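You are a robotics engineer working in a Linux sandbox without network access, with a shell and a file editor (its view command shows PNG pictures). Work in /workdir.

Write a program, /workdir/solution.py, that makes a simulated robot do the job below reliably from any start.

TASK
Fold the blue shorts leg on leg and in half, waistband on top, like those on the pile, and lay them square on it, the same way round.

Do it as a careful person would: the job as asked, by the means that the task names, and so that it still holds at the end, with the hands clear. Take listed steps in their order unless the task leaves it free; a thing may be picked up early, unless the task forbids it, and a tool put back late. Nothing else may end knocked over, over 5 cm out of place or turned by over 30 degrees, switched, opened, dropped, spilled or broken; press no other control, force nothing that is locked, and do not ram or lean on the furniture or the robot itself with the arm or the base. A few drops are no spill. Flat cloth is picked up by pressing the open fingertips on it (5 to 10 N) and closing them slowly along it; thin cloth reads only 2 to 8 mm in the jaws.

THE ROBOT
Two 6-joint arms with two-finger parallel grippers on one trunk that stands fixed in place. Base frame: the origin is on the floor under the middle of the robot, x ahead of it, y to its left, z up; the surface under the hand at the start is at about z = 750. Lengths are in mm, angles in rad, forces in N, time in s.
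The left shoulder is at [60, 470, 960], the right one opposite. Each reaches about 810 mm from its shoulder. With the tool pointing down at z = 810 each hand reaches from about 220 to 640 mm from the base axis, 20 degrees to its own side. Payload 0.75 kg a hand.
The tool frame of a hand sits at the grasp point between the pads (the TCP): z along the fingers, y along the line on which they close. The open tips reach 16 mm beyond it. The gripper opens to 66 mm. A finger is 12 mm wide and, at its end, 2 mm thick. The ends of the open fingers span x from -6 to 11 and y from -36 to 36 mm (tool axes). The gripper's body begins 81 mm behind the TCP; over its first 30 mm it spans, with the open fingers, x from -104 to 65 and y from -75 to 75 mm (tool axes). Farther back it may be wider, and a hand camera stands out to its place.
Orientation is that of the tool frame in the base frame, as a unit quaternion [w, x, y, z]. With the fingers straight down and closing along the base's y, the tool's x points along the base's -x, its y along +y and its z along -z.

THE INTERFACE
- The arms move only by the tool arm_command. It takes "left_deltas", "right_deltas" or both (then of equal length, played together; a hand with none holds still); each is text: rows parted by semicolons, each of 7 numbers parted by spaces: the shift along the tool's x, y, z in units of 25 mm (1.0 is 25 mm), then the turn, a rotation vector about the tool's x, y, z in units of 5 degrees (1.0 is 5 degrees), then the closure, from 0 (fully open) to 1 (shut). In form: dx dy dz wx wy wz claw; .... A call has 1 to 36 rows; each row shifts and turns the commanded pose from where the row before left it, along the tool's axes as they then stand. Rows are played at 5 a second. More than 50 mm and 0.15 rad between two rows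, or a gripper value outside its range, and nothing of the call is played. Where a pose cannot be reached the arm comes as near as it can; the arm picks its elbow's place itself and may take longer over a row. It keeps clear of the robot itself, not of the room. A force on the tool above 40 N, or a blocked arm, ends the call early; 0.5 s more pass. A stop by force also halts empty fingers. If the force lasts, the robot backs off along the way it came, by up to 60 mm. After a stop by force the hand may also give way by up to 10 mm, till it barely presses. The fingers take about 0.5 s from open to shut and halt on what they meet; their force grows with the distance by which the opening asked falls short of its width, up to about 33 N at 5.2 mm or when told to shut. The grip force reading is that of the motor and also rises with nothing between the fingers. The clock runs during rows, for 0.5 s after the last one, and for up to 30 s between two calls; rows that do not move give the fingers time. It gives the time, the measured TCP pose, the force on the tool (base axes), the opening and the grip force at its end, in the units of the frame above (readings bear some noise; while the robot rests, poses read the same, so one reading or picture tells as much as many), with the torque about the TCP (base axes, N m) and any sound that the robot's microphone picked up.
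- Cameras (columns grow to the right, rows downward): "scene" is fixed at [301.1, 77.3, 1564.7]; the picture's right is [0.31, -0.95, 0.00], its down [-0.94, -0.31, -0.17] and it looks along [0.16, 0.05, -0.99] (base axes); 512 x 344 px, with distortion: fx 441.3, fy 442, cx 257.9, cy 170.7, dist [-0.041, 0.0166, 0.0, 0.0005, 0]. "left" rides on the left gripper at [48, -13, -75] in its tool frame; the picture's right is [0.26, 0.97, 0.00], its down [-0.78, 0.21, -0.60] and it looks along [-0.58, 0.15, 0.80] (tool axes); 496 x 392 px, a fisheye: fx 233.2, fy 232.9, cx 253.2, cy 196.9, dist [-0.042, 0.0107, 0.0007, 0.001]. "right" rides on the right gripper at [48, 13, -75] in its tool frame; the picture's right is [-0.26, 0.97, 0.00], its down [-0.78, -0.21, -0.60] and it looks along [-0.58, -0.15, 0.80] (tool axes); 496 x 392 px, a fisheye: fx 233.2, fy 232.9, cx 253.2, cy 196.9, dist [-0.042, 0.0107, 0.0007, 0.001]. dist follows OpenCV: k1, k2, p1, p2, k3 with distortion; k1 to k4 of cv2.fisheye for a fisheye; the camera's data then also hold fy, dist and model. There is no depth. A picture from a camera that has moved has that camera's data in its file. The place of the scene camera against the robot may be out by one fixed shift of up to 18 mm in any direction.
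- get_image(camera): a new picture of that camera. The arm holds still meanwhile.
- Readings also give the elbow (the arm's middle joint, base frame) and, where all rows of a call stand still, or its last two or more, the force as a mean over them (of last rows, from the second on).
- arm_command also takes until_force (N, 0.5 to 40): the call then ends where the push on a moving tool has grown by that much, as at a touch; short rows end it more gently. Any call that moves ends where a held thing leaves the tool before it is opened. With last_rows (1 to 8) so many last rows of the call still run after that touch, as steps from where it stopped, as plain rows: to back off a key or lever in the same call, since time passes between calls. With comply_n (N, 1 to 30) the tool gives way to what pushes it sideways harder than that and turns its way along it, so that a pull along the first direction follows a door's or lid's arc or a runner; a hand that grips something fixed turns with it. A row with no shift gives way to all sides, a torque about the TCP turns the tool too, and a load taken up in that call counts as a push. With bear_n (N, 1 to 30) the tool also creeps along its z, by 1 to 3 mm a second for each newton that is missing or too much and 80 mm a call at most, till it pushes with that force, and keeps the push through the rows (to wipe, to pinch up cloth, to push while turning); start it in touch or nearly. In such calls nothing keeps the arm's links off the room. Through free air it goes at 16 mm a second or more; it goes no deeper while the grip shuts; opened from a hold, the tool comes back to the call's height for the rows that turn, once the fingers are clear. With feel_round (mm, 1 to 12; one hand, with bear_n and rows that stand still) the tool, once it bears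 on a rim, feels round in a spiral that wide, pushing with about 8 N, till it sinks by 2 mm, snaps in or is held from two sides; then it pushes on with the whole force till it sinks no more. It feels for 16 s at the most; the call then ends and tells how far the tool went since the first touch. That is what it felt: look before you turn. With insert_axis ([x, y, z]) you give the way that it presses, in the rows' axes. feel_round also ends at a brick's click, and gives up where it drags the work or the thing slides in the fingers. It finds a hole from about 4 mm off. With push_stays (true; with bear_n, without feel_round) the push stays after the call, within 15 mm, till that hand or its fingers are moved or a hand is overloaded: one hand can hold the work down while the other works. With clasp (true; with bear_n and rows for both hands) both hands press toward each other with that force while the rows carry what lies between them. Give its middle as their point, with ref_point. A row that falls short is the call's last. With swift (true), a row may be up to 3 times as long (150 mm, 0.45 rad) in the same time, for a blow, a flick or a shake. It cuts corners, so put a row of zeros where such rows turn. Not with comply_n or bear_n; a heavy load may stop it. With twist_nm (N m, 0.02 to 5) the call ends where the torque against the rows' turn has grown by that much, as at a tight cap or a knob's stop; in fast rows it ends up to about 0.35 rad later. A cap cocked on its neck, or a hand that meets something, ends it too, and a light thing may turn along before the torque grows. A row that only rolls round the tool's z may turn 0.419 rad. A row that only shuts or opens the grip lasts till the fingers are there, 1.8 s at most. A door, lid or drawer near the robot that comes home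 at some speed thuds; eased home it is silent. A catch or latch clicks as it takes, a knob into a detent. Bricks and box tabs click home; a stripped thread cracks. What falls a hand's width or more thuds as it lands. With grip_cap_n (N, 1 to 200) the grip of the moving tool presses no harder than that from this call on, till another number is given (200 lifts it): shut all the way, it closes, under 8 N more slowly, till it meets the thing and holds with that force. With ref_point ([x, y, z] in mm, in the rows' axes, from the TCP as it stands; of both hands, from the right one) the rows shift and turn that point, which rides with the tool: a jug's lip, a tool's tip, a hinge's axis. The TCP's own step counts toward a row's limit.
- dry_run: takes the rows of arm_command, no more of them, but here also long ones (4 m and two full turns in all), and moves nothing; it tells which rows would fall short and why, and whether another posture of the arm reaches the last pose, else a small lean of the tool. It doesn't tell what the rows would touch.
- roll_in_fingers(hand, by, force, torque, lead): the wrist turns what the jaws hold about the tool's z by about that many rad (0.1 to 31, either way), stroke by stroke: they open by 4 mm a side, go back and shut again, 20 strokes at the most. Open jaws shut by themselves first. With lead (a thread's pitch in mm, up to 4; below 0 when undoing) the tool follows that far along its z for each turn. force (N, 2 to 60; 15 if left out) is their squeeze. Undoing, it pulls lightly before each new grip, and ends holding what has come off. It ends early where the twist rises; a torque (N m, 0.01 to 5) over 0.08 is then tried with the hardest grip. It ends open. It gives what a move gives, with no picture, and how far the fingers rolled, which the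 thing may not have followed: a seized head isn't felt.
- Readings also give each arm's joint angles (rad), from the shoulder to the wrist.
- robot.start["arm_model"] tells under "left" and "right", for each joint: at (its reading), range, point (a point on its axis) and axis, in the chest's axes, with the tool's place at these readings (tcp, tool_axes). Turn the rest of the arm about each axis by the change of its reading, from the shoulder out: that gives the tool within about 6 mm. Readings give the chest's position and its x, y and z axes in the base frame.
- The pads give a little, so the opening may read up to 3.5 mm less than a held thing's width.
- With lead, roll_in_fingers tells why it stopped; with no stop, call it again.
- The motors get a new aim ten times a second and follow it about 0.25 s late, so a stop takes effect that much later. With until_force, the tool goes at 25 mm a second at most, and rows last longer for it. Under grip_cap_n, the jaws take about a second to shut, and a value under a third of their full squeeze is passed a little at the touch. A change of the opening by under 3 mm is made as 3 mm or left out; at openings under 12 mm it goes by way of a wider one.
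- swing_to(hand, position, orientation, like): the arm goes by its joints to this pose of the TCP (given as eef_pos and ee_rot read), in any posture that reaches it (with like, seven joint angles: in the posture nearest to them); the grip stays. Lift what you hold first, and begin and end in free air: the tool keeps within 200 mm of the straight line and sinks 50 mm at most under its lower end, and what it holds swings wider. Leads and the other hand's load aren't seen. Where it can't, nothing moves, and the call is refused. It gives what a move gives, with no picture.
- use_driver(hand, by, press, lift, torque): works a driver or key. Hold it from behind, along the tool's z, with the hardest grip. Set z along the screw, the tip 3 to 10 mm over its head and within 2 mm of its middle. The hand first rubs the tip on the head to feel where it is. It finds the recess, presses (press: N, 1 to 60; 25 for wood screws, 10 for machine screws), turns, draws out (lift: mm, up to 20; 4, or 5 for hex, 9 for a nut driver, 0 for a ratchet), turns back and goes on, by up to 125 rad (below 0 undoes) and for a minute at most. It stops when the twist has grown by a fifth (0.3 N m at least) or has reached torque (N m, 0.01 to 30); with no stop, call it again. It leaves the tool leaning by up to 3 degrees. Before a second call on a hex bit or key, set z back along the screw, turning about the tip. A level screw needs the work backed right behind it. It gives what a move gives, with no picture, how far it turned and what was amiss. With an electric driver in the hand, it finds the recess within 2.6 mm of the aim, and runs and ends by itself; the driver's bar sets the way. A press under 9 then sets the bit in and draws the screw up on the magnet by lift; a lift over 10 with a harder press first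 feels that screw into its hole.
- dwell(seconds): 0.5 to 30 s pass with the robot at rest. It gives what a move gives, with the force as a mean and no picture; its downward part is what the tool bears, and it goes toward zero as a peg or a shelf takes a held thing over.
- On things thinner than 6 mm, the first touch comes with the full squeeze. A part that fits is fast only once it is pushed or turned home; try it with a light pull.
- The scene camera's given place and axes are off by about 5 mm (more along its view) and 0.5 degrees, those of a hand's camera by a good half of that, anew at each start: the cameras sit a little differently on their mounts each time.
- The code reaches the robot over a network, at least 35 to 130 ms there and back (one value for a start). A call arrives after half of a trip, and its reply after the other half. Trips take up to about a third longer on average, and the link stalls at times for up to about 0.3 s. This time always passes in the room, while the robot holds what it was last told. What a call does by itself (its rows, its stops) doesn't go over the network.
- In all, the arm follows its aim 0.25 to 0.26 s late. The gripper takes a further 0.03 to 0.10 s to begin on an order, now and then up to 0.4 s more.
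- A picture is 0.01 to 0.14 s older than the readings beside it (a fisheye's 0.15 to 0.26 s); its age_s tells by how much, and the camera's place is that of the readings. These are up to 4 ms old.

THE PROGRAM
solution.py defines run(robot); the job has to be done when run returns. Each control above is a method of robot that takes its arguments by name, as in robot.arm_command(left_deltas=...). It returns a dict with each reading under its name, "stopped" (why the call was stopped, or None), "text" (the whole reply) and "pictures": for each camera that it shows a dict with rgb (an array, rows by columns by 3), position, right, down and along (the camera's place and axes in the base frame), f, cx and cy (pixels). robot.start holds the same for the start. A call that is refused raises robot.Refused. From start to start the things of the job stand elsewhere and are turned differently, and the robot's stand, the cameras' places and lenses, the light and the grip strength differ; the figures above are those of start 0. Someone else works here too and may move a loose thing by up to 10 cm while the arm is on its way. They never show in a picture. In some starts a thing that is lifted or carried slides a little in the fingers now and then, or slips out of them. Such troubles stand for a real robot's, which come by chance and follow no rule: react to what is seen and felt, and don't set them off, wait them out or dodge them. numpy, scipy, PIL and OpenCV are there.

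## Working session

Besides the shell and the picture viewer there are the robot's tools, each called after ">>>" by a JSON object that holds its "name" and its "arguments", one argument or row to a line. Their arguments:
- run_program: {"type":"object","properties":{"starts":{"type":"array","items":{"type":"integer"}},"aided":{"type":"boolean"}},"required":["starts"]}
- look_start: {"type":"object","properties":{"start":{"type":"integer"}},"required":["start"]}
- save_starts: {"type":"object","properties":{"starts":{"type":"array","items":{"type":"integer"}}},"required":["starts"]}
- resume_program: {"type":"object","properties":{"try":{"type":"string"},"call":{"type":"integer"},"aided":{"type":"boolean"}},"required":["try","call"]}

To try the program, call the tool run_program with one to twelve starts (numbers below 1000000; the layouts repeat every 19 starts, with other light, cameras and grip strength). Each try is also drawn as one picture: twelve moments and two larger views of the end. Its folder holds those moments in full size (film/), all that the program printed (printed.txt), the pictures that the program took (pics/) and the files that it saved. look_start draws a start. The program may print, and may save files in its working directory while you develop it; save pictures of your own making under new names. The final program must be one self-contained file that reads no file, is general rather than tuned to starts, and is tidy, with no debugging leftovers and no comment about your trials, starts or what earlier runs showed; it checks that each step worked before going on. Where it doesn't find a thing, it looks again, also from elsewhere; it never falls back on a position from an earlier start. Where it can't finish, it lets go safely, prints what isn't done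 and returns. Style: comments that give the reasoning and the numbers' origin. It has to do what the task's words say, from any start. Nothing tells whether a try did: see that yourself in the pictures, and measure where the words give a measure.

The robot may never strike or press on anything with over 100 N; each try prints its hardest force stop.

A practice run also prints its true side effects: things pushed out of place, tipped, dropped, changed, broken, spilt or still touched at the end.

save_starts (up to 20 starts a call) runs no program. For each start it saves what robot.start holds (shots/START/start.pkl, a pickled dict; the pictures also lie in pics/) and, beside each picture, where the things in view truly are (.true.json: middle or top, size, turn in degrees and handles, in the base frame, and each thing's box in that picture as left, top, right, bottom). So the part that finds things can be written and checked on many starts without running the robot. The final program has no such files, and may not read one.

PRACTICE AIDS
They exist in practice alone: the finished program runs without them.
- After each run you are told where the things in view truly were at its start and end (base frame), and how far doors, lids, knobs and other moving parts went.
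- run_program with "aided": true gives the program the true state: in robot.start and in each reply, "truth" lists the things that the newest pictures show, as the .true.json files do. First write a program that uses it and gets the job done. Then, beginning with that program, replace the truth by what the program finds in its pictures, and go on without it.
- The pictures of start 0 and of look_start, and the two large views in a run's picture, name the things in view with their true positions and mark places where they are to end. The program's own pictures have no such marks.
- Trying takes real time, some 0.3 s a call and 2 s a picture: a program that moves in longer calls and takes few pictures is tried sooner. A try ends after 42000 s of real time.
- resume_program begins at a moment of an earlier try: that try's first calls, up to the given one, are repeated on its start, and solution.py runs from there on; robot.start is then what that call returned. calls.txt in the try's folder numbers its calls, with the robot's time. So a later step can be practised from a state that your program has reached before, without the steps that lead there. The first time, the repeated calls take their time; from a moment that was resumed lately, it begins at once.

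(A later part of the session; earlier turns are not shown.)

```bash
cd /workdir && sed -n 1,300p src/c_job.py
```

```text
# ------------------------------------------------------------ pushing the pile

PILE_TOP = 782.0                        # two pairs of 16 mm
PILE_SEEN = 776.0                       # height at which its outline shows
PACKET_SEEN = 802.0                     # the same for the folded shorts on top of it
PILE_SIZE = np.array([278.0, 317.0])    # length and width of a folded pair
PILE_MIDDLE = np.array([-12.0, 12.0])   # centroid of its outline
PILE_GYRATION = 125.0                   # radius of gyration of that outline
# The pile stands beyond the right hand's reach. Here both hands reach all of it.
PARKED = Frame(365, 190, -7)


class PileSide:
    """A straight stretch of the pile's edge, with the pile to its right, and how the open fingertips push it.

    `slants` bound the push's angle off square, as the pads' friction does. To steer by such an angle the
    hand has to creep along the edge: `creep` gives that per mm pushed, at no slant and per unit of slope.
    The fingers lean by `lean` degrees and meet the edge when told to be `contact` mm outside it.
    """

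    def __init__(self, start, end, slants, creep, lean, contact):
        self.start, self.end = np.array(start, float), np.array(end, float)
        self.slants, self.creep, self.lean, self.contact = slants, creep, lean, contact
        self.inward = bearing(self.end - self.start) - 90

    def spot(self, share):
        return self.start + share * (self.end - self.start)

    def pushed(self, pile, share, slant, length):
        """Where a slow push takes the pile: along an arc that bends by the force's moment about its middle."""
        way = self.inward + slant
        lever = np.append(self.spot(share) - PILE_MIDDLE, 0)
        angle = np.degrees(np.cross(lever, heading(way))[2] * length / PILE_GYRATION ** 2)
        middle = pile.point(*PILE_MIDDLE) + length * np.sinc(angle / 360) * heading(pile.yaw + way + angle / 2)
        return Frame(*(middle - Frame(0, 0, pile.yaw + angle).point(*PILE_MIDDLE))[:2], pile.yaw + angle)

    def plan(self, pile, goal):
        """The push (share of the side, slant, length) that ends nearest the goal; a degree counts as 2 mm."""
        return least_squares(lambda push: (self.pushed(pile, *push).values() - goal.values()) * [1, 1, 2], [0.5, 0, 100],
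                             bounds=([0.1, self.slants[0], 0], [0.9, self.slants[1], 600]), x_scale=[0.1, 5, 30]).x

    def pose(self, arm, pile, push, outside, done=0.0):
        """The hand's pose when it has pushed by `done` mm; both fingertips stay on the straight stretch."""
        share, slant, _ = push
        creep = done * (self.creep[0] + self.creep[1] * np.tan(np.radians(slant)))
        spot = self.spot(np.clip(share, 0.2, 0.8)) + (creep * heading(self.inward + 90) - outside * heading(self.inward))[:2]
        pile = self.pushed(pile, share, slant, done)
        tip, yaw = pile.point(*spot, TABLE), pile.yaw + self.inward
        leans = [orient(yaw, lean, yaw) for lean in range(self.lean, -60, -3)]
        return tip, next((rotation for rotation in leans if arm.reaches(tip, rotation, 570)), leans[0])


# On the left the hand leans over the pile, to clear the rail at the table's edge; on the right, away from the cloth.
LEFT_SIDE = PileSide((-100, 157), (100, 157), slants=(-19, 15), creep=(0.0, 0.15), lean=-20, contact=16)
RIGHT_SIDE = PileSide((20, -148), (-100, -135), slants=(-15, 9), creep=(0.04, 0.4), lean=15, contact=-8)


# --------------------------------------------------------------------- the job

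SIDE = {'left': 1, 'right': -1}
PLEAT = 30.0      # a pinch gathers this much cloth from either side: half the opening
LAG = 15.0        # a sinking hand trails its command by this much
# First fold. The centre line is lifted at these distances from the hems, and 4 mm to the right of it,
# because the upper half gives up twice that to go round the fold.
HEM_GRIP, WAIST_GRIP, GRIP_ASIDE = 50.0, 435.0, -4.0
CROTCH = HALF[0][0]
# The waist grip's (x, y) and the centre line's heading before and after the halves are laid over: from
# as far right as the left hand reaches, by the length of the hanging halves, to where the right hand just
# clears the trunk. At the first, the grips are so high that the halves just brush the table.
HANGING, LAID = np.array([680.0, -10, 40]), np.array([600.0, 242, 15])
WAIST_HIGH, HEM_HIGH = 968.0, 1025.0
# Second fold, in the frame of HALVED: the pairs on the pile keep 270 of the 483 mm on top. The left grip is
# just inside the seam, the right one far enough inside the edge to take both halves. Their line is skewed
# by 3 degrees, which turns the legs out again by twice that, to the width of those on the pile.
FOLD_GRIPS = {'left': (219, -31), 'right': (207, -261)}
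# The seat then hangs slanted to the left. Turning the lay by 2 degrees and beginning it 14 mm
# to the right share the straightening between them, so that no edge ends far from square.
LAY_TURN, LAY_DRIFT = -2.0, -14.0
FOLD_LEANS = {'left': 25, 'right': 33}   # outward, so that the hands stay apart and off the cloth


class Job:
    def __init__(self, robot):
        self.robot, self.hands, self.scene = robot, Hands(robot), SceneMount()
        self.home = None   # where the pile belongs

    # ---- looking

    def view(self, camera, picture):
        return View(picture, self.scene if camera == 'scene' else self.hands[camera])

    def look(self, camera):
        return self.view(camera, self.robot.get_image(camera=camera)['pictures'][camera])

    def look_from(self, yaw, **tips):
        """Pictures from open hands at these places."""
        self.hands.move({name: [(*self.hands[name].outstretched(tip, yaw), 0)] for name, tip in tips.items()}, hold=1)
        return [self.look(name) for name in tips]

    def overview(self):
        return self.look_from(0, left=[350, 200, 1050], right=[350, -200, 1050]) + [self.look('scene')]

    def survey(self, views):
        """Finds the flat shorts and, by their known outline, the errors of the arms and cameras."""
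        for _ in range(3):
            shorts, _ = calibrate(views, search(views, [BLUE], FLAT, CLOTH, Frame(250, 0, 0), (150, 250, 40)))
            for u, z in ((170, 1000), (30, 870)):
                views += self.look_from(shorts.yaw, left=shorts.point(u, 150, z), right=shorts.point(u, -150, z))
            shorts, misfits = calibrate(views, shorts)
            if max(misfits) < 0.8 and sum(view.borders[BLUE].shape[1] for view in views) > 400:
                return shorts
            # The pictures disagree, so the shorts were moved meanwhile, or they were not seen.
            for mount in (self.scene, *self.hands.arms.values()):
                mount.offsets = np.zeros_like(mount.offsets)
            views = self.overview()
        raise Trouble('the blue shorts were not found lying flat')

    @staticmethod
    def find_slit(view, line):
        """How far to the left of the line the legs butt: their edges stand up a little, with a dark slit between."""
        u, v = np.meshgrid(np.arange(45, 85, 4.0), np.arange(-25, 26.0))
        blueness = sample(view.excess, view.pixels(line.point(u[..., None], v[..., None], CLOTH + 10)))
        return v[np.argmin(blueness.mean(1)), 0]

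    def find_waist(self, seat):
        """Pose of the flat shorts as the part near the waistband has it; the rest may be rucked."""
        for z in (900, 980):
            views = self.look_from(seat.yaw, left=seat.point(360, 20, z))
            found, seen = fit(views, [BLUE], FLAT, CLOTH, seat, lambda u, v: u > 330)
            if len(seen) >= 30:
                return found
        raise Trouble('the waistband was not found')

    def find_piece(self, near):
        """Pose of the halved shorts."""
        views = self.look_from(near.yaw, left=near.point(200, 60, 980), right=near.point(200, -280, 980)) + [self.look('scene')]
        for spread in ((80, 80, 20), (160, 250, 45)):
            piece, seen = locate(views, [BLUE], HALVED, CLOTH + 8, near, spread)
            # Where one half misses the other, under half of the edge fits.
            if len(seen) >= max(80, 0.48 * sum(view.borders[BLUE].shape[1] for view in views)):
                return piece
            views = self.overview()
        raise Trouble('the shorts do not lie leg on leg')

    def find_pile(self, near, loaded=False):
        """Pose of the pile's outline, bare or with the shorts on it."""
        colours, z = ([BEIGE, BLUE], PILE_TOP + 10) if loaded else ([BEIGE], PILE_SEEN)
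        for aside in (0, -60, 60, -120):
            views = self.look_from(0, left=near.point(-70, aside, 1030))
            pile, seen = locate(views, colours, PILE, z, near, (120, 200, 40))
            if len(seen) > (25 if loaded else 50):
                if pile.near(near, 120, 90):
                    return pile
                near = pile   # seen from so far aside, the outline is less sure
        raise Trouble('the pile was not found')

    def overhangs(self, pile):
        """By how much the shorts pass the pile's far, near, left and right edge; NaN for one that is out of sight."""
        view = self.look('scene')
        grid = np.stack(np.meshgrid(np.arange(-200, 200, 2.0), np.arange(-220, 220, 2.0)), -1).reshape(-1, 2)
        cloth = grid[view.shows(view.blue, pile.point(grid[:, :1], grid[:, 1:], PACKET_SEEN))]
        if len(cloth) < 5000:   # a quarter of the folded shorts
            return np.full(4, np.nan)
        outward = np.array([(1, 0), (-1, 0), (0, 1), (0, -1)])
        reach = np.percentile(cloth @ outward.T, 99.7, axis=0)
        beyond = cloth[np.argmax(cloth @ outward.T, axis=0)] + 10 * outward
        visible = view.shows(view.other, pile.point(beyond[:, :1], beyond[:, 1:], PACKET_SEEN))
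        return np.where(visible, reach - np.repeat(PILE_SIZE, 2) / 2, np.nan)

    # ---- touching

    def hover(self, poses, claw, height=12, exact=True):
        self.hands.move({name: [(tip + (height + 30) * UP, rotation, claw), (tip + height * UP, rotation)]
                         for name, (tip, rotation) in poses.items()})
        if exact:
            self.hands.settle({name: (tip + height * UP, rotation) for name, (tip, rotation) in poses.items()})

    def approach(self, poses, claw, exact=True):
        """Hovers over the shorts; backs off and tells so if they were moved while the arms were on their way."""
        before = self.look('scene')
        self.hover(poses, claw, exact=exact)
        if self.look('scene').shows_moved(before):
            self.rise(list(poses), 120)
            return False
        return True

    def touch(self, name, force, floor=CLOTH):
        """Lowers a hovering hand till it presses with that force."""
        arm = self.hands[name]
        self.hands.bear(name, [arm.claw] * 7, force)
        # Friction can stall the hand in the air for a second, so the higher it stops, the longer it has to stay.
        for doubt in (4, 7, 10, 13, 16):
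            if self.hands.bear(name, [arm.claw] * 4, force) < 1.5 and arm.pose()[0][2] < floor + doubt:
                return

    def rise(self, names, height=70):
        self.hands.shift({name: height * UP for name in names})
        self.hands.resync(*names)

    def gather(self, name):
        """Shuts the pressing fingertips slowly along the cloth; tells whether they hold it."""
        arm, closures = self.hands[name], [*np.linspace(0, 0.7, 7)[1:], 1, 1]
        self.hands.bear(name, closures, 6)
        if arm.gap >= 12:
            # The call ended early, as it does when cloth slides from under a finger.
            self.hands.bear(name, [closure for closure in closures if closure > 1 - arm.gap / 66], 6)
        if arm.holds() and arm.squeeze < 15:
            # The fingers halted on the soft pleat: a second bite gives the full squeeze.
            self.hands.bear(name, [1 - (arm.gap + 5) / 66, 1], 6)
        if not arm.holds():
            self.hands.shift({name: 0 * UP}, claw=0)
            self.rise([name], 60)
        return arm.holds()

    def pinch(self, name, pose):
        if pose is None:
            raise Trouble(f'the {name} hand cannot reach the cloth')
        self.hover({name: pose}, 0)
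        self.touch(name, 6, pose[0][2])
        return self.gather(name)

    def check_grips(self):
        for name in HANDS:
            if not self.hands[name].holds():
                raise Trouble(f'the shorts slipped out of the {name} hand')

    def carry(self, stations, **options):
        """Both hands pass through stations, each a pose for either hand."""
        if self.hands.move({name: [station[name] for station in stations] for name in HANDS}, **options) == FELL_SHORT:
            self.hands.move({name: [stations[-1][name]] for name in HANDS}, **options)

    def release(self, sweep):
        """Opens just enough to free the pleats, and tips them over by leaving along `sweep`."""
        self.hands.shift({name: 0 * UP for name in HANDS}, claw=0.6)
        self.hands.shift({name: sweep + 35 * UP for name in HANDS}, step=15)
        self.rise(HANDS, 75)

    # ---- first fold

    def leg_poses(self, shorts, lengths):
        """Poses of shut hands that press on the legs near the hems, leaning so that the wrists clear the trunk."""
        poses = {}
        for name, length in lengths.items():
            arm, side = self.hands[name], SIDE[name]
            end, rotation = shorts.point(45, side * (150 - length)), orient(shorts.yaw, 22, shorts.yaw - 110 * side)
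            poses[name] = (shorts.point(45, side * 150), rotation if arm.reaches(end, rotation) else arm.outstretched(end, shorts.yaw)[1])
        return poses

    def slide_legs(self, shorts, lengths):
        """The hovering hands press on the legs and slide them inward by these lengths."""
        for name in lengths:
            self.touch(name, 8)
        self.hands.shift({name: -SIDE[name] * length * shorts.v for name, length in lengths.items()}, step=15)
        self.rise(list(lengths))

    def meeting_line(self, shorts):
        """Where the legs are to meet: on the centre line, bent at the crotch as far as the right hand's reach demands."""
        for bend in (0, 5, 10, 15):
            line = shorts.place(Frame(CROTCH, 0, bend)).place(Frame(-CROTCH, 0, 0))
            if self.hands['right'].level(line.point(HEM_GRIP, 0), line.yaw, 20 - bend):
                break
        return line

    def close_legs(self):
        """Finds the shorts and butts the legs' inner edges, so that one pinch can take both. Returns their pose."""
        views = [self.view(*item) for item in self.robot.start['pictures'].items()]
        for _ in range(3):
            shorts = self.survey(views)
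            aside = shorts.local(self.meeting_line(shorts).point(HEM_GRIP, 0))[1]
            # 30 mm to the middle, and 25 that the soft arms and the cloth lose.
            lengths = {name: 55 - SIDE[name] * aside for name in HANDS}
            if self.approach(self.leg_poses(shorts, lengths), 1, exact=False):
                self.slide_legs(shorts, lengths)
                return shorts
            views = self.overview()
        raise Trouble('the shorts keep being moved')

    def pinch_hems(self, shorts):
        """The right hand takes both legs where they meet, once no gap shows between them."""
        left, right, line = self.hands['left'], self.hands['right'], self.meeting_line(shorts)
        for _ in range(5):
            self.hands.move({'left': [(*left.outstretched(shorts.point(300, 280, 850), 0), 1)],
                             'right': [(*right.outstretched(line.point(25, 0, 830), line.yaw), 0)]}, hold=1)
            view = self.look('right')
            u, v = line.local(view.edge(BLUE, CLOTH)[0]).T
            gap = v[(np.abs(v) < 60) & (u > HEM_GRIP) & (u < 105)]   # farther up, a narrow eye always stays open
            lengths = {name: edge + 25 for name in HANDS if len(gap) >= 4 and (edge := np.percentile(SIDE[name] * gap, 85)) > 0}
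            if lengths:
                self.hover(self.leg_poses(shorts, lengths), 1, exact=False)
                self.slide_legs(shorts, lengths)
            elif self.pinch('right', right.level(line.point(HEM_GRIP, self.find_slit(view, line) + GRIP_ASIDE), line.yaw)):
                return
        raise Trouble('the legs could not be picked up together')

    def swing_waist(self, shorts):
        """Turns the shorts about the held hems till the left hand reaches the waist. Returns their pose there."""
        left, right = self.hands['left'], self.hands['right']
        hem, wrist = right.pose()
```

```bash
cd /workdir && sed -n 300,560p src/c_job.py; cat work/dbg.py
```

```text
        hem, wrist = right.pose()
        for yaw in range(20, 60, 2):
            if left.reaches(hem + (WAIST_GRIP - HEM_GRIP) * heading(yaw), orient(yaw, 20, yaw), 570):
                break
        hip = shorts.point(400, 165)
        self.hover({'left': left.outstretched(hip, 0)}, 1, exact=False)
        self.touch('left', 7)
        pressing = at_height(hip, left.commanded_height())
        stations = []
        for angle in np.linspace(0, yaw - shorts.yaw, 7)[1:]:
            rotation = turn(np.radians(angle) * UP)
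            stations.append({'left': left.outstretched(hem + rotation @ (pressing - hem), angle), 'right': (hem + 8 * UP, rotation @ wrist)})
        self.carry(stations, step=35)
        self.rise(['left'])
        return Frame(*(hem - HEM_GRIP * heading(yaw))[:2], yaw)

    def pinch_waist(self, seat):
        for _ in range(3):
            seat = self.find_waist(seat)
            if self.pinch('left', self.hands['left'].level(seat.point(WAIST_GRIP, GRIP_ASIDE), seat.yaw)):
                return
        raise Trouble('the waist could not be picked up')

    def ridge(self, place, waist_height, hem_height):
        """Poses of the hands that hold the centre line 4 mm short of taut, with the waist grip at (x, y, heading)."""
        waist, yaw, span = at_height(place, waist_height), place[2], WAIST_GRIP - HEM_GRIP - 4
        hem = at_height(waist - np.sqrt(span ** 2 - (hem_height - waist_height) ** 2) * heading(yaw), hem_height)
        return {'left': self.hands['left'].outstretched(waist, yaw, 590), 'right': self.hands['right'].outstretched(hem, yaw, 555)}

    def lift_centre_line(self):
        """Lifts the centre line till the halves hang face to face, clear of the table, then lowers them onto it."""
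        waist = self.hands['left'].pose()[0]
        here, z = np.array([*waist[:2], bearing(waist - self.hands['right'].pose()[0])]), waist[2] + 60
        self.carry([self.ridge(here, z, z)])
        self.hands.resync(*HANDS)
        self.check_grips()
        stations = [self.ridge(here + (HANGING - here) * share, z + (1030 - z) * share, z + (1060 - z) * share)
                    for share in np.linspace(0, 1, 6)[1:]]
        self.carry(stations + [self.ridge(HANGING, WAIST_HIGH - LAG, HEM_HIGH - LAG)], hold=3)
        self.check_grips()

    def lay_leg_on_leg(self):
        """Draws the hanging halves to the left as they sink, so that they trail out flat to the right."""
        low, stations = 768.0, []   # where the grips end: the height of a standing pleat
        for share in np.linspace(0, 1, 10)[1:]:
            # Level at first, to tip the edges the right way; then down as fast as the cloth pays out.
            high = 1 - np.interp(share, (0, 0.15, 0.3, 0.5, 0.75, 1), (0, 0.03, 0.17, 0.4, 0.7, 1))
            stations.append(self.ridge(HANGING + (LAID - HANGING) * share,
                                       low - LAG + (WAIST_HIGH - low) * high, low - LAG + (HEM_HIGH - low) * high))
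        self.carry(stations, step=140, swift=True)
        self.check_grips()

    def fold_leg_on_leg(self):
        """Returns the pose of the halved shorts."""
        shorts = self.close_legs()
        self.home = Frame(420, shorts.origin[1] + 550, 0)   # the pile is looked for to their left
        self.pinch_hems(shorts)
        self.pinch_waist(self.swing_waist(shorts))
        self.lift_centre_line()
        self.lay_leg_on_leg()
        self.release(35 * heading(LAID[2] + 90))
        # The pleats flatten to the left of the grips, the waist's less than the hems'.
        grip = Frame(LAID[0], LAID[1], LAID[2] - 5)
        return self.find_piece(grip.place(Frame(-WAIST_GRIP, PLEAT, 0)))

    # ---- bringing the pile within reach

    def edge_pose(self, name, tip, yaw, pitch=0):
        """Pose for a grip on the fold line: closing along `yaw`, leaning outward, and pitched to reach ahead."""
        inward = yaw - 90 * SIDE[name]
        for lean in range(FOLD_LEANS[name], 60, 2):
            rotation = turn(np.radians(pitch) * heading(yaw - 90)) @ orient(inward, lean, inward)
            if self.hands[name].reaches(tip, rotation, 590):
                break
        return tip, rotation

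    def make_room(self, piece):
        """Slides the halved shorts to the right till they are 30 mm clear of the parking place; 10 will do."""
        def shortfall(clearance):
            seam = piece.point(np.arange(0, 480, 20.0)[:, None], 0)
            for by in range(0, 600, 5):
                uv = PARKED.local(seam - by * piece.v)
                if uv[:, 1].max() < -20 and PILE.distance(uv).min() > clearance:
                    break
            return by

        for _ in range(4):
            if shortfall(10) == 0:
                return piece
            # Pressed, not pinched, they stay flat. They keep their heading if drawn ahead of their centre of weight.
            by = shortfall(30)
            self.hover({'right': self.edge_pose('right', piece.point(262, -215, CLOTH + 6), piece.yaw)}, 0, exact=False)
            self.touch('right', 7, CLOTH + 6)
            self.hands.shift({'right': -(by + 12) * piece.v}, step=25)
            self.rise(['right'])
            piece = self.find_piece(piece.place(Frame(0, -by, 0)))
        raise Trouble('the halved shorts could not be slid aside')

    def stand_by(self, pile, side, push):
        """Brings the open left hand over the place where a push begins."""
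        tip, rotation = side.pose(self.hands['left'], pile, push, 32)
        self.hands.move({'left': [(tip + 130 * UP, rotation, 0)]})

    def push(self, pile, side, push):
        """Slides the pile with two open fingertips that ride on the table beside it. Returns where it should then lie."""
        arm = self.hands['left']
        self.hover({'left': side.pose(arm, pile, push, 32)}, 0, 45)
        self.touch('left', 3, TABLE + 3)
        if arm.pose()[0][2] < PILE_TOP - 12:   # else they came down on it
            way = [side.pose(arm, pile, push, side.contact, done) for done in np.linspace(0, push[2], 2 + int(push[2] / 60))]
            z = arm.commanded_height()
            self.hands.move({'left': [(at_height(tip, z), rotation) for tip, rotation in way]}, step=25, bear_n=3,
                            insert_axis=[float(v) for v in way[0][1].T @ -UP])
            pile = side.pushed(pile, *push)
            self.hands.resync('left')
            self.hands.shift({'left': 15 * UP - 30 * heading(pile.yaw + side.inward)})
        self.rise(['left'], 120)
        return pile

    def push_to(self, pile, side, goal, find):
        """Pushes till the pile is at the goal or this side gets it no nearer. Returns where it is then seen."""
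        for _ in range(3):
            push = side.plan(pile, goal)
            if push[2] < 15 or pile.near(goal, 25, 10):
                break
            self.stand_by(pile, side, push)
            pile = find(self.push(pile, side, push))
        return pile

    def park_pile(self):
        """Notes where the pile belongs and slides it to where both hands reach it."""
        for _ in range(3):
            self.home = self.find_pile(self.home)
            self.stand_by(self.home, LEFT_SIDE, LEFT_SIDE.plan(self.home, PARKED))
            # Unless it was moved while the arm was on its way, its edge still fits.
            points = self.look('left').edge(BEIGE, PILE_SEEN)[0]
            if np.sum(np.abs(PILE.distance(self.home.local(points))) < 12) > 0.4 * len(points):
                break
        pile = self.push_to(self.home, LEFT_SIDE, PARKED, self.find_pile)
        if not pile.near(PARKED, 60, 20):
            self.push_to(pile, RIGHT_SIDE, self.home, self.find_pile)
            raise Trouble('the pile could not be brought within reach')
        return pile

    # ---- second fold

    def pinch_fold(self, piece):
        """Both hands take the fold line near its ends; one that gets nothing tries farther in."""
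        def pose(name, inward=0):
            return self.edge_pose(name, piece.point(*FOLD_GRIPS[name], CLOTH + 6) - SIDE[name] * inward * piece.v, piece.yaw)

        for _ in range(3):
            piece = self.find_piece(piece)
            if self.approach({name: pose(name) for name in HANDS}, 0):
                break
        else:
            raise Trouble('the shorts keep being moved')
        # With both hands down first, neither pinch can turn the cloth under the other.
        for name in HANDS:
            self.touch(name, 6, CLOTH + 6)
        for name in HANDS:
            if not (self.gather(name) or any(self.pinch(name, pose(name, inward)) for inward in (10, 20))):
                raise Trouble(f'the {name} hand could not pick up the halved shorts')

    def fold_line(self, left, yaw, span, pitch):
        """Poses of the hands that hold the fold line level and across `yaw`, with the left grip at `left`."""
        return {'left': self.edge_pose('left', left, yaw, pitch),
                'right': self.edge_pose('right', left - span * heading(yaw + 90), yaw, pitch)}

    def hang_beyond(self, aim, span):
        """Lifts the fold line till legs and seat hang face to face, and carries them over the pile's far edge."""
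        left, right = (self.hands[name].pose()[0] for name in HANDS)
        yaw, start = bearing(left - right) - 90, self.lay_point(aim, 0)
        self.carry([self.fold_line(left + 60 * UP, yaw, span, 3)])
        self.hands.resync(*HANDS)
        self.check_grips()
        # The seat hangs 245 mm low, so at 1050 it clears the pile.
        self.carry([self.fold_line(at_height(left, 940), yaw, span, 5),
                    self.fold_line(at_height(left + (start - left) / 4, 1060), yaw + (aim.yaw - yaw) / 4, span, 15),
                    self.fold_line(at_height(start - 20 * aim.u, 1050), aim.yaw + LAY_TURN, span, 45)])
        self.check_grips()

    @staticmethod
    def lay_point(aim, share):
        """The left grip's way: from 50 mm beyond the pile to a pleat's width inside its near edge, on a slight arch."""
        high = 1 - share + 0.12 * np.sin(np.pi * share)
        return aim.point(185 + (PLEAT - 138 - 185) * share, 133 + LAY_DRIFT * (1 - share), PILE_TOP + 18 + 210 * high)

    def lay_on_pile(self, aim, span):
        """Draws the hanging shorts toward the robot, so that the legs come to lie below and the waistband on top."""
        def station(share):
            return self.fold_line(self.lay_point(aim, share), aim.yaw + LAY_TURN, span, 45 - 38 * share)

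        self.carry([{name: (tip - LAG * UP, rotation) for name, (tip, rotation) in station(0).items()}], hold=2)
        # In stretches, each of which makes up for what friction held back in the one before.
        for shares in ((0.1, 0.2, 0.3), (0.4, 0.5, 0.6, 0.7), (0.8, 0.87, 0.92), (0.96, 1)):
            self.carry([station(share) for share in shares], lead=True)
        self.hands.settle(station(1), 5, 1)
        self.check_grips()

    def fold_onto(self, pile):
        """Lays the held shorts on the pile, and again with a better aim if they are not centred on it."""
        span = np.linalg.norm((self.hands['left'].pose()[0] - self.hands['right'].pose()[0])[:2])
        offset = np.zeros(2)
        for _ in range(3):
            self.hang_beyond(pile.place(Frame(*offset, 0)), span)
            now, seen = locate([self.look('scene')], [BEIGE], PILE, PILE_SEEN, pile, (60, 60, 15))
            if len(seen) > 50 and not now.near(pile, 15, 5):
                pile = now   # it was moved meanwhile
            self.lay_on_pile(pile.place(Frame(*offset, 0)), span)
            far, _, left, right = self.overhangs(pile)
            # The near edge lies where the hands put it, so half of a miss at the far edge is left over.
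            miss = np.nan_to_num([(far + offset[0]) / 2, (left - right) / 2])
            if np.abs(miss).max() < 8:
                break
            offset = np.clip(offset - miss, -25, 25)
        self.release(0 * UP)
        self.hands.move({'right': [(np.array([330.0, -250, 1000]), orient(), 0)]})
        return pile

    # ---- all of it

    def work(self):
        piece = self.make_room(self.fold_leg_on_leg())
        pile = self.park_pile()
        self.pinch_fold(piece)
        pile = self.fold_onto(pile)
        # The shorts now hide the pile; from here on it is followed by their outline.
        beneath = pile.seen_from(self.find_pile(pile, loaded=True))
        self.hands.move({'left': [(np.array([330.0, 520, 1000]), orient(), 0)]})
        overhangs = np.nan_to_num(self.overhangs(pile))
        pile = self.push_to(pile, RIGHT_SIDE, self.home, lambda near: self.find_pile(near, loaded=True).place(beneath))
        if overhangs.max() > 15 or overhangs.min() < -25:
            raise Trouble(f'the shorts are not square on the pile: they pass its far, near, left and right edge by {overhangs.round()} mm')
        if not pile.near(self.home, 50, 30):
            raise Trouble('the pile is not back in its place')

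    def let_go(self):
        """Lowers what is still held, opens and lifts the hands clear."""
        self.hands.resync(*HANDS)
        holding = [name for name in HANDS if self.hands[name].holds()]
        if holding:
            self.hands.shift({name: min(0, PILE_TOP + 20 - self.hands[name].pose()[0][2]) * UP for name in holding}, step=25)
        self.hands.shift({name: 0 * UP for name in HANDS}, claw=0)
        self.hands.shift({name: max(0, 900 - self.hands[name].pose()[0][2]) * UP for name in HANDS})


def run(robot):
    job = Job(robot)
    try:
        job.work()
        print('Done: the shorts lie folded on the pile.')
    except (Trouble, robot.Refused) as trouble:
        job.let_go()
        print('Not done:', trouble)


import time, pickle, traceback
np.set_printoptions(precision=1, suppress=True, linewidth=200)
LOG = open('log.txt', 'w'); NPIC = [0]
def log(*a): print(*a, file=LOG, flush=True)
def show(job, tag, names=HANDS):
    for n in names:
        a = job.hands[n]; p, R = a.pose()
        log(f"{tag} t={job.hands.time:.1f} {n[0]} tip={p.round()} off={(a.reading[0]-a.command[0]).round()} F={a.force.round()} roll={66 * R[2, 1]:.1f} gap={a.gap} sq={a.squeeze}")
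def keep(job, tag, c, r):
    p = r['pictures'][c]; NPIC[0] += 1
    cv2.imwrite(f'k{NPIC[0]:02d}_{tag}_{c}.png', np.asarray(p['rgb'])[..., ::-1]); v = job.view(c, p); pos, axes = v.camera()
    pickle.dump(dict({k: v for k, v in p.items() if k != 'rgb'}, position=pos, right=axes[0], down=axes[1], along=axes[2], truth=r.get('truth')), open(f'k{NPIC[0]:02d}_{tag}_{c}.pkl', 'wb'))
    for t in r.get('truth') or []:
        now = (np.array(t['own_corners']).astype(int).tolist(), 'neck', t['neck'], 'top', t['top_z']) if 'own_corners' in t else (t['centre'], t.get('yaw', 0) + 90)
        if ('shorts' in t['name']) and job.__dict__.setdefault('seen', {}).get(t['name']) != now: log('  #', tag, t['name'].replace('folded ', '')[:5], *now)
        job.__dict__.setdefault('seen', {})[t['name']] = now
    return v
def snap(job, tag, cams=('scene',)):
    for c in cams: keep(job, tag, c, job.robot.get_image(camera=c))
TAG = ['x']; LAST = ['']; TEXT = open('text.txt', 'w')
Job.look = lambda self, c: keep(self, TAG[-1], c, self.robot.get_image(camera=c))
def which(robot):
    return tuple(int(v) for v in [t for t in robot.start['truth'] if 'own_corners' in t][0]['centre'][:2])
_play = Hands.play
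def play(self, paths, **o):
    s = _play(self, paths, **o)
    if s: log('!! STOPPED', round(self.time, 1), list(paths), s)
    print(round(self.time, 1), len(next(iter(paths.values()))), list(o), *[f'| {n[0]} want={paths[n][-1][0].round()} read={self[n].reading[0].round()} true={self[n].pose()[0].round()} F={self[n].force.round()} gap={self[n].gap}' for n in paths], file=TEXT, flush=True)
    return s
Hands.play = play
def fmt(r):
    if isinstance(r, Frame): return str(r.values())
    if isinstance(r, tuple): return ' '.join(fmt(x) for x in r)
    if isinstance(r, list): return str(np.round(r, 2).tolist())
    return str(r) if np.size(r) < 5 else f'n={len(r)}'
def wrap(name, tag=None, before=None, after=None):
    f = getattr(Job, name)
    def g(self, *a, **k):
        if before: before(self, *a)
        if tag: TAG.append(tag)
        try: r = f(self, *a, **k)
        finally:
            if tag: TAG.pop()
        if r is not None: log(f'= {name} t={self.hands.time:.0f}', fmt(r))
        if after: after(self, *a)
        return r
    setattr(Job, name, g)
def wrapf(name):
    f = globals()[name]
    def g(*a, **k):
        r = f(*a, **k); log('  =', name, fmt(r)); return r
    globals()[name] = g
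for n in ('fit', 'calibrate'): wrapf(n)
_plan = PileSide.plan
def plan(self, pile, goal):
    r = _plan(self, pile, goal); log('  = plan_push', r); return r
PileSide.plan = plan
wrap('survey', 'survey'); wrap('pinch_hems', 'gap'); wrap('find_waist', 'seat'); wrap('find_piece', 'piece'); wrap('find_pile', 'pile')
wrap('approach', 'appr'); wrap('overhangs', 'over'); wrap('park_pile', 'park'); wrap('fold_onto', 'top2')
wrap('touch', after=lambda s, n, *a: show(s, 'touch', [n])); wrap('gather', after=lambda s, n, *a: show(s, 'pinch', [n]))
wrap('rise', before=lambda s, n, *a: show(s, 'rise', n))
wrap('make_room'); wrap('meeting_line')
wrap('lay_leg_on_leg', before=lambda s, *a: (show(s, 'top'), snap(s, 'top')), after=lambda s, *a: (show(s, 'down'), snap(s, 'down')))
wrap('lay_on_pile', before=lambda s, p, span, *a: (log('span', span, p.values()), show(s, 'top2')), after=lambda s, *a: show(s, 'down2'))
wrap('push_to', before=lambda s, p, side, g, *a: log('push', 'left' if side is LEFT_SIDE else 'right', p.values(), g.values()))
_run = run
def run(robot):
    if 'vary' in globals(): vary(robot)
    class Spy:
        def __getattr__(s, k): return getattr(real, k)
        def arm_command(s, **k):
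            r = real.arm_command(**k); LAST[0] = r.get('text', ''); [print('   >>', l[:400], file=TEXT, flush=True) for l in LAST[0].split('\n') if l.strip() and 'joints allow' not in l and not l.startswith(('t:', 'left_', 'right_', 'chest'))]; return r
    real, robot = robot, Spy()
    try: _run(robot)
    except Exception: log(traceback.format_exc())
_work = Job.work
def work(self):
    try: _work(self)
    except Exception as e: log('!! FAILED', repr(e)); snap(self, 'fail'); raise
    log('done', self.hands.time)
Job.work = work
```

```bash
cd /workdir/work && cat pd.py && python pd.py 017 018 2>&1 | head -80; cat onpile.py
```

```text
"""pd.py RUN...: pushes against the truth"""
import re,glob,sys,numpy as np
ns={}; exec(''.join(open('/workdir/src/'+f).read() for f in ('a_core.py','b_vision.py','c_job.py')),ns); globals().update(ns)
def num(s): return np.array([float(x) for x in re.findall(r'-?\d+\.?\d*(?:e-?\d+)?',s)])
D=[]
for run in sys.argv[1:]:
  for d in sorted(glob.glob(f'/workdir/runs/{run}_start*')):
    L=open(d+'/log.txt').read().split('\n'); beige=grey=None; cur=None
    for l in L:
        if re.match(r'  # \w+ beige',l): beige=num(l.split('beige')[1])
        if re.match(r'  # \w+ grey',l): grey=num(l.split('grey')[1])
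        if l.startswith('push '): side=l.split()[1]; goal=num(l)[3:]; est=num(l)[:3]
        if '= plan_push' in l: cur=dict(side=side,plan=num(l),b0=beige,g0=grey,goal=goal,est=est)
        if cur and l.startswith('touch') and 'h0' not in cur: cur['h0']=num(l.split('tip=')[1])[:3]
        if cur and l.startswith('rise') and 'h0' in cur: cur['h1']=num(l.split('tip=')[1])[:3]
        if cur and '= find_pile' in l and 'h1' in cur:
            cur.update(b1=beige,g1=grey,name=d[-12:]); est=num(l)[1:]; D.append(cur); cur=None
        if '= push_pile' in l: cur=None
for side in ('left','right'):
  for c in D:
    if c['side']!=side or c['b0'] is None or c['g0'] is None or c['plan'][2]<100: continue
    n=(LEFT_SIDE if side=='left' else RIGHT_SIDE).inward; F0=Frame(*c['b0'][:2],c['b0'][3]); F1=Frame(*c['b1'][:2],c['b1'][3])
    mv=F1.point(*PILE_MIDDLE)-F0.point(*PILE_MIDDLE); my=(F0.yaw+F1.yaw)/2
    print(c['name'],side,'plan',c['plan'].round(1),'pile slant %.1f'%((bearing(mv)-my-n+180)%360-180),'len %.0f'%np.linalg.norm(mv),'turn %.0f want %.0f'%(F1.yaw-F0.yaw,c['goal'][2]-c['est'][2]),'hand u',F0.local(c['h0'])[0].round(),F1.local(c['h1'])[0].round(),'err',(c['b1'][:2]-c['goal'][:2]).round(),'grey',F0.local(c['g0']).round(),F1.local(c['g1']).round(),c['g1'][3]-c['b1'][3]-c['g0'][3]+c['b0'][3])
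Traceback (most recent call last):
  File "/workdir/work/pd.py", line 13, in <module>
    if '= plan_push' in l: cur=dict(side=side,plan=num(l),b0=beige,g0=grey,goal=goal,est=est)
                                         ^^^^
NameError: name 'side' is not defined. Did you mean: 'slice'?
"""onpile.py RUN starts: last views rectified in the beige pile's true frame, and the corners in that frame"""
from kt import *
import re,os
globals().update(ns)
def truth(f):
    return {t['name'].replace('folded ','')[:4]:t for t in pickle.load(open(f[:-4]+'.pkl','rb')).get('truth') or []}
def rect(f,F,z=795,res=1.25):
    U,V=np.meshgrid(np.arange(200,-200,-res),np.arange(215,-215,-res),indexing='ij')
    im=np.ascontiguousarray(view(f).colours(F.origin+U[...,None]*F.u+V[...,None]*F.v+[0,0,z]).astype('u1')[...,::-1])
    cv2.polylines(im,[np.int32([((215-v)/res,(200-u)/res) for u,v in PILE.corners])],True,(0,0,255)); cv2.rectangle(im,(int((215-158.5)/res),int((200-139)/res)),(int((215+158.5)/res),int((200+139)/res)),(0,255,0)); return im
if __name__=='__main__':
    ims=[]; run=sys.argv[1]
    for s in sys.argv[2:]:
        fs=sorted(glob.glob(f'/workdir/runs/{run}_start{s}/k*.png')); i=[k for k,f in enumerate(fs) if '_over_' in f]
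        if not i: continue
        fs=[f for f in fs[i[0]+1:] if f.endswith('left.png') and 'beig' in truth(f)]
        if not fs: continue
        f=fs[int(os.environ.get('I',0))]; T=truth(f); F=Frame(*T['beig']['centre'][:2],T['beig']['yaw']+90); b=T['blue']
        print(s,'hems',F.local(b['own_corners'][:2]).round().astype(int).tolist(),'waist',F.local(b['own_corners'][2:]).round().astype(int).tolist(),'neck',F.local(b['neck']).round(),'top',b['top_z'],'mid',F.local(b['centre']).round())
        L=open(f'/workdir/runs/{run}_start{s}/log.txt').read(); print('     ',*re.findall(r'= overhangs t=\d+ (.*)',L),*re.findall(r'^span (\d+)',L,re.M),*re.findall(r'^(!!.*|done.*)',L,re.M))
        im=rect(f,F); cv2.putText(im,s,(3,14),0,0.5,(0,255,255)); ims.append(im)
    sheet(ims,4)
```

```bash
cd /workdir && ls runs | tail -30; d=$(ls -d runs/018_start188); cat $d/log.txt | tail -40
```

```text
014_start128
014_start129
014_start134
015_start152
015_start156
015_start157
015_start162
015_start169
015_start170
016_start169
017_start171
017_start172
017_start173
017_start175
017_start176
017_start179
017_start185
017_start188
018_start192
018_start193
018_start196
018_start197
018_start198
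018_start199
018_start201
018_start202
018_start203
018_start205
018_start206
018_start207ls: cannot access 'runs/018_start188': No such file or directory
cat: /log.txt: No such file or directory
```

```bash
cd /workdir/work && python pd.py 018 2>&1 | head -80; python pd.py 017 2>&1 | tail -30; tail -32 ../runs/018_start207/log.txt
```

```text
Traceback (most recent call last):
  File "/workdir/work/pd.py", line 13, in <module>
    if '= plan_push' in l: cur=dict(side=side,plan=num(l),b0=beige,g0=grey,goal=goal,est=est)
                                         ^^^^
NameError: name 'side' is not defined. Did you mean: 'slice'?
Traceback (most recent call last):
  File "/workdir/work/pd.py", line 13, in <module>
    if '= plan_push' in l: cur=dict(side=side,plan=num(l),b0=beige,g0=grey,goal=goal,est=est)
                                         ^^^^
NameError: name 'side' is not defined. Did you mean: 'slice'?
down2 t=154.7 l tip=[279. 332. 799.] off=[10. -8. 11.] F=[-1.  1.  5.] roll=8.2 gap=6.5 sq=20.3
down2 t=154.7 r tip=[249. 111. 803.] off=[20.  0. 16.] F=[ 1. -2.  8.] roll=-7.9 gap=7.1 sq=18.5
  # over blue  [[432, 59, 785], [412, 57, 795], [524, 158, 765], [500, 136, 819]] neck [527.0, 322.0, 812.0] top 819.0
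= overhangs t=155 [  9.    nan  -2.5 -34.5]
  # top2 blue  [[492, 12, 864], [518, 5, 884], [542, 108, 782], [596, 72, 830]] neck [624.0, 265.0, 812.0] top 1074.0
  = fit [375.6 185.1  -7. ] n=74
span 224.78847246824412 [367.2 172.2  -6. ]
top2 t=158.8 l tip=[ 542.  277. 1050.] off=[-2.  4. -0.] F=[-8.  2. -2.] roll=45.7 gap=5.4 sq=17.8
top2 t=158.8 r tip=[ 509.   45. 1062.] off=[-3. -6. 12.] F=[ -8. -12.  -4.] roll=-45.5 gap=6.1 sq=15.2
down2 t=167.3 l tip=[272. 315. 800.] off=[12. -1. 11.] F=[ 2. -1.  5.] roll=8.4 gap=6.1 sq=19.6
down2 t=167.3 r tip=[248.  94. 804.] off=[23.  4. 34.] F=[ 2. -6.  8.] roll=-8.2 gap=6.5 sq=24.4
  # over blue  [[428, 46, 788], [411, 44, 795], [521, 145, 764], [497, 123, 816]] neck [520.0, 311.0, 813.0] top 819.0
= overhangs t=167 [  7.    nan -16.5 -20.5]
rise t=170.1 l tip=[261. 318. 826.] off=[1. 1. 2.] F=[-1.  2. -7.] roll=6.0 gap=25.8 sq=0.0
rise t=170.1 r tip=[229.  87. 810.] off=[ 5. -2.  4.] F=[ 2.  5. -6.] roll=-6.9 gap=26.2 sq=0.0
= fold_onto t=174 [373.3 187.7  -6. ]
  # pile blue  [[428, 46, 788], [411, 44, 795], [520, 144, 765], [496, 120, 816]] neck [521.0, 309.0, 811.0] top 816.0
  = fit [382.3 177.6  -3.5] n=81
= find_pile t=178 [382.3 177.6  -3.5]
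= overhangs t=181 [  7.   -3.  -16.5 -18.5]
push right [373.3 187.7  -6. ] [376.9 647.2  -0.3]
  = plan_push [  0.2   9.  458.6]
touch t=196.9 l tip=[349.   4. 754.] off=[ 9. -0.  4.] F=[ 3. -5. 10.] roll=-1.5 gap=66.0 sq=0.1
rise t=203.5 l tip=[328. 484. 763.] off=[-8. 14. -7.] F=[ 4. -0. -4.] roll=0.2 gap=66.0 sq=0.0
  # pile blue  [[464, 470, 787], [448, 474, 796], [586, 529, 766], [554, 515, 815]] neck [642.0, 685.0, 811.0] top 815.0
  # pile beige [463.0, 617.0, 774.0] -25.0
  # pile grey  [467.0, 624.0, 758.0] -27.0
  = fit [457.9 606.6 -23.1] n=45
= find_pile t=208 [457.9 606.6 -23.1]
  = plan_push [0.1 9.  0.4]
= push_to t=208 [452.9 619.1 -25.5]
!! FAILED Trouble('the pile is not back in its place')
```

```bash
cd /workdir/work && python onpile.py 018 192 193 196 197 198 199 201 202 203 205 206 207
```

```text
192 hems [[72, -129], [68, -137]] waist [[145, -43], [137, -44]] neck [146. 149.] top 814.0 mid [-5. 20.]
      [  1.  -17.  -16.5 -22.5] [  1.  -11.    nan -22.5] 221 done 196.7
193 hems [[45, -160], [61, -145]] waist [[142, -23], [131, -40]] neck [126. 153.] top 811.0 mid [-15.  18.]
      [  3.    nan   7.5 -18.1] [ 3.   nan -2.5 -8.5] [ 3.   nan -6.5 -8.5] 225 225 done 229.1
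196 hems [[49, -153], [61, -151]] waist [[146, -44], [138, -39]] neck [137. 152.] top 821.0 mid [-9. 11.]
      [-11.    nan  -0.5 -22.5] [ -3.    nan -14.5 -10.5] [ -3.    nan -16.5 -10.5] 224 224 done 223.3
197 hems [[39, -139], [34, -142]] waist [[141, -39], [123, -51]] neck [138. 142.] top 811.0 mid [-20.  20.]
      [ -3.    nan -16.5 -16.5] [ -3.    nan   nan -16.5] 219 done 194.1
198 hems [[51, -135], [64, -139]] waist [[147, -54], [137, -41]] neck [134. 143.] top 821.0 mid [-14.  11.]
      [ -7.    nan  -4.5 -30.5] [ -3.    nan -18.5 -18.5] [ -3.    nan -20.5 -18.5] 219 219 done 224.0
199 hems [[43, -136], [52, -148]] waist [[131, -49], [132, -36]] neck [136. 149.] top 818.0 mid [-19.  21.]
      [ -7.    nan   nan -14.5] [ -7.    nan  -6.5 -16.5] 225 done 209.3
201 hems [[41, -153], [48, -148]] waist [[148, -23], [137, -29]] neck [135. 166.] top 812.0 mid [-10.  27.]
      [  nan   nan   nan -12.5] [  nan   nan   nan -12.5] 222 done 209.7
202 hems [[60, -149], [73, -148]] waist [[160, -43], [151, -40]] neck [154. 148.] top 811.0 mid [ 3. 13.]
      [  5.    nan   3.5 -26.5] [  3.    nan -14.5 -12.5] [  1.    nan -14.5 -12.5] 214 214 !! STOPPED 127.0 ['left'] stopped in row 6 (left hand): the held thing left the tool; the commanded pose is now the measured one done 203.7
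203 hems [[53, -143], [61, -153]] waist [[147, -45], [142, -26]] neck [136. 153.] top 815.0 mid [-7. 16.]
      [ -1.    nan  -0.5 -18.5] [ 1.   nan -8.5 -8.5] [-1.   nan -8.5 -8.5] 223 223 done 221.3
205 hems [[60, -130], [56, -141]] waist [[138, -34], [132, -42]] neck [140. 153.] top 817.0 mid [-11.  23.]
      [ -3.    nan  -6.5 -18.5] [ -4.6   nan  -6.5 -18.5] 222 done 204.9
206 hems [[43, -137], [54, -137]] waist [[137, -34], [133, -32]] neck [133. 158.] top 816.0 mid [-19.  22.]
      [ -1.    nan  -6.5 -20.5] [ -1.    nan  -6.5 -20.5] 222 done 203.6
207 hems [[67, -131], [50, -134]] waist [[148, -24], [127, -50]] neck [132. 141.] top 816.0 mid [-14.  17.]
      [  9.    nan  -2.5 -34.5] [  7.    nan -16.5 -20.5] [  7.   -3.  -16.5 -18.5] 224 224 !! FAILED Trouble('the pile is not back in its place')
```

```bash
cd /workdir/work && sed -i "s/beige=grey=None; cur=None/beige=grey=None; cur=None; side='left'; goal=est=np.zeros(3)/" pd.py && python pd.py 017 018 2>&1 | cut -c1-190
```

```text
017_start171 left plan [4.000e-01 7.000e-01 4.726e+02] pile slant 0.5 len 472 turn 0 want -4 hand u -9.0 -4.0 err [16. -3.] grey [-9. -8.] [-13.   9.] -1.0
017_start172 left plan [  0.4   2.7 262.2] pile slant 4.4 len 259 turn -2 want -5 hand u -12.0 -6.0 err [16. 10.] grey [ -8. -11.] [-8.  6.] 0.0
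017_start173 left plan [  0.5  -4.2 458.5] pile slant -4.5 len 460 turn -4 want -9 hand u -1.0 1.0 err [22. -4.] grey [ -7. -14.] [-10.  10.] -2.0
017_start175 left plan [  0.6 -10.7 259.1] pile slant -8.4 len 245 turn 4 want 0 hand u 17.0 10.0 err [21.  5.] grey [-5. -5.] [-10.  12.] 0.0
017_start176 left plan [  0.7 -13.6 461.7] pile slant -14.9 len 459 turn -4 want -14 hand u 28.0 22.0 err [37. -3.] grey [-6. -8.] [-2. 10.] 1.0
017_start179 left plan [  0.5  -0.4 392. ] pile slant -0.1 len 390 turn -13 want -15 hand u 2.0 7.0 err [7. 1.] grey [-5. -8.] [-9. 12.] 1.0
017_start185 left plan [  0.4   2.2 296.6] pile slant 4.5 len 293 turn 5 want 4 hand u -22.0 -18.0 err [12.  2.] grey [-4. -4.] [-9.  2.] -1.0
017_start188 left plan [4.000e-01 2.300e+00 4.568e+02] pile slant 1.7 len 462 turn -4 want -6 hand u -14.0 -7.0 err [15. -7.] grey [ -8. -12.] [-11.  10.] -1.0
018_start192 left plan [  0.5  -4.6 459.7] pile slant -4.2 len 459 turn -7 want -9 hand u 8.0 2.0 err [12. -3.] grey [ -7. -14.] [-7. 12.] 0.0
018_start193 left plan [  0.8 -19.  502.2] pile slant -19.1 len 476 turn -26 want -24 hand u 64.0 40.0 err [18. 12.] grey [-7.  0.] [-2.  6.] 0.0
018_start196 left plan [  0.6  -6.5 428.6] pile slant -6.3 len 415 turn -18 want -20 hand u 24.0 21.0 err [5. 7.] grey [-4. -4.] [-9.  7.] 0.0
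018_start197 left plan [  0.7 -12.2 409.4] pile slant -12.4 len 410 turn -28 want -30 hand u 34.0 34.0 err [ 9. -5.] grey [-10.   5.] [-6. 12.] 1.0
018_start198 left plan [  0.5  -0.6 392.9] pile slant -0.1 len 391 turn -14 want -15 hand u 7.0 10.0 err [3. 0.] grey [-5. -8.] [-7. -5.] 1.0
018_start199 left plan [  0.5  -0.9 440.8] pile slant -0.7 len 445 turn -7 want -8 hand u -7.0 -4.0 err [11. -6.] grey [ -7. -14.] [-8.  6.] -1.0
018_start201 left plan [  0.3   4.7 264.3] pile slant 6.1 len 259 turn 16 want 12 hand u -38.0 -29.0 err [17. -2.] grey [-1.  2.] [-14.   9.] -3.0
018_start202 left plan [  0.4   2.  338.1] pile slant 2.6 len 341 turn -2 want -4 hand u -3.0 -0.0 err [ 8. -4.] grey [-9. -9.] [-12.  10.] 0.0
018_start203 left plan [4.000e-01 3.700e+00 4.429e+02] pile slant 3.9 len 443 turn 10 want 6 hand u -14.0 -8.0 err [11. -2.] grey [-3. -2.] [-13.   9.] -2.0
018_start205 left plan [  0.8 -15.9 370.8] pile slant -16.3 len 357 turn -26 want -28 hand u 52.0 44.0 err [5. 8.] grey [-8.  3.] [-5. 11.] 2.0
018_start206 left plan [  0.6  -6.9 374.1] pile slant -7.3 len 375 turn -9 want -11 hand u 22.0 19.0 err [ 3. -3.] grey [ -7. -11.] [-7.  6.] -1.0
018_start207 left plan [4.000e-01 2.400e+00 4.563e+02] pile slant 2.2 len 462 turn -6 want -7 hand u -16.0 -11.0 err [10. -7.] grey [ -8. -12.] [-8.  1.] 0.0
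017_start171 right plan [2.000e-01 7.400e+00 4.756e+02] pile slant 8.3 len 478 turn -5 want -0 hand u -4.0 -38.0 err [6. 1.] grey [-13.   9.] [-9. 11.] -1.0
017_start172 right plan [2.000e-01 9.000e+00 2.578e+02] pile slant 8.7 len 259 turn 2 want 3 hand u -7.0 -24.0 err [12.  6.] grey [-8.  6.] [-7.  2.] -1.0
017_start173 right plan [3.000e-01 1.900e+00 4.609e+02] pile slant 2.5 len 466 turn 1 want 5 hand u -30.0 -48.0 err [10.  3.] grey [-10.  10.] [-10.   6.] 1.0
017_start175 right plan [  0.5  -2.4 251.4] pile slant -3.0 len 255 turn -8 want -5 hand u -42.0 -44.0 err [11.  1.] grey [-10.  12.] [-8.  7.] 1.0
017_start176 right plan [  0.6  -8.5 460.6] pile slant -7.7 len 463 turn 2 want 3 hand u -52.0 -48.0 err [5. 4.] grey [-2. 10.] [-2.  8.] 1.0
017_start179 right plan [2.000e-01 6.100e+00 3.903e+02] pile slant 8.1 len 394 turn 9 want 14 hand u -6.0 -24.0 err [-4.  3.] grey [-9. 12.] [-8.  6.] 0.0
017_start185 right plan [2.000e-01 9.000e+00 2.942e+02] pile slant 8.3 len 303 turn -6 want -5 hand u -5.0 -37.0 err [14.  8.] grey [-9.  2.] [-5. -0.] 1.0
017_start188 right plan [2.000e-01 8.400e+00 4.607e+02] pile slant 7.9 len 442 turn -28 want 4 hand u -22.0 -69.0 err [105. -39.] grey [-12.   9.] [-1. 13.] 1.0
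018_start192 right plan [3.000e-01 2.200e+00 4.605e+02] pile slant 3.3 len 470 turn 3 want 7 hand u -20.0 -38.0 err [6. 8.] grey [-7. 12.] [-7.  6.] -1.0
018_start193 right plan [  0.6 -13.  487.1] pile slant -15.0 len 488 turn 23 want 26 hand u -50.0 -42.0 err [24. -1.] grey [-2.  6.] [-2.  4.] -1.0
018_start196 right plan [3.000e-01 2.000e-01 4.225e+02] pile slant 1.2 len 421 turn 15 want 18 hand u -12.0 -22.0 err [-6.  2.] grey [-8.  6.] [-6.  0.] 1.0
018_start197 right plan [ 4.000e-01 -6.100e+00  4.152e+02] pile slant -6.2 len 407 turn 25 want 28 hand u -29.0 -26.0 err [15. -5.] grey [-6. 12.] [-9. 12.] 0.0
018_start198 right plan [2.000e-01 5.700e+00 3.906e+02] pile slant 2.4 len 390 turn 10 want 14 hand u -6.0 -57.0 err [34. -4.] grey [-7. -5.] [ -6. -11.] 0.0
018_start199 right plan [2.000e-01 6.000e+00 4.439e+02] pile slant 6.0 len 447 turn 3 want 7 hand u -6.0 -48.0 err [17. -1.] grey [-8.  6.] [-8.  2.] 0.0
018_start201 right plan [  0.3   9.  261.9] pile slant 8.2 len 269 turn -14 want -16 hand u -16.0 -38.0 err [16.  3.] grey [-14.   9.] [-7. 12.] 0.0
018_start202 right plan [2.000e-01 9.000e+00 3.443e+02] pile slant 10.1 len 343 turn -2 want 2 hand u 5.0 -18.0 err [-8.  2.] grey [-3.  9.] [-2. 10.] 0.0
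018_start203 right plan [2.000e-01 9.000e+00 4.422e+02] pile slant 10.2 len 446 turn -14 want -10 hand u -1.0 -32.0 err [3. 1.] grey [-10.   8.] [-2. 15.] 1.0
018_start205 right plan [  0.5  -9.9 363.1] pile slant -12.5 len 369 turn 26 want 27 hand u -41.0 -40.0 err [17.  8.] grey [-5. 11.] [-11.   5.] 1.0
018_start206 right plan [  0.4  -1.  376.8] pile slant -0.6 len 376 turn 5 want 9 hand u -24.0 -33.0 err [ 7. -2.] grey [-7.  6.] [-8. -3.] 0.0
018_start207 right plan [2.000e-01 9.000e+00 4.586e+02] pile slant 9.7 len 447 turn -19 want 6 hand u -7.0 -66.0 err [ 86. -30.] grey [-8.  1.] [1. 8.] 1.0
```

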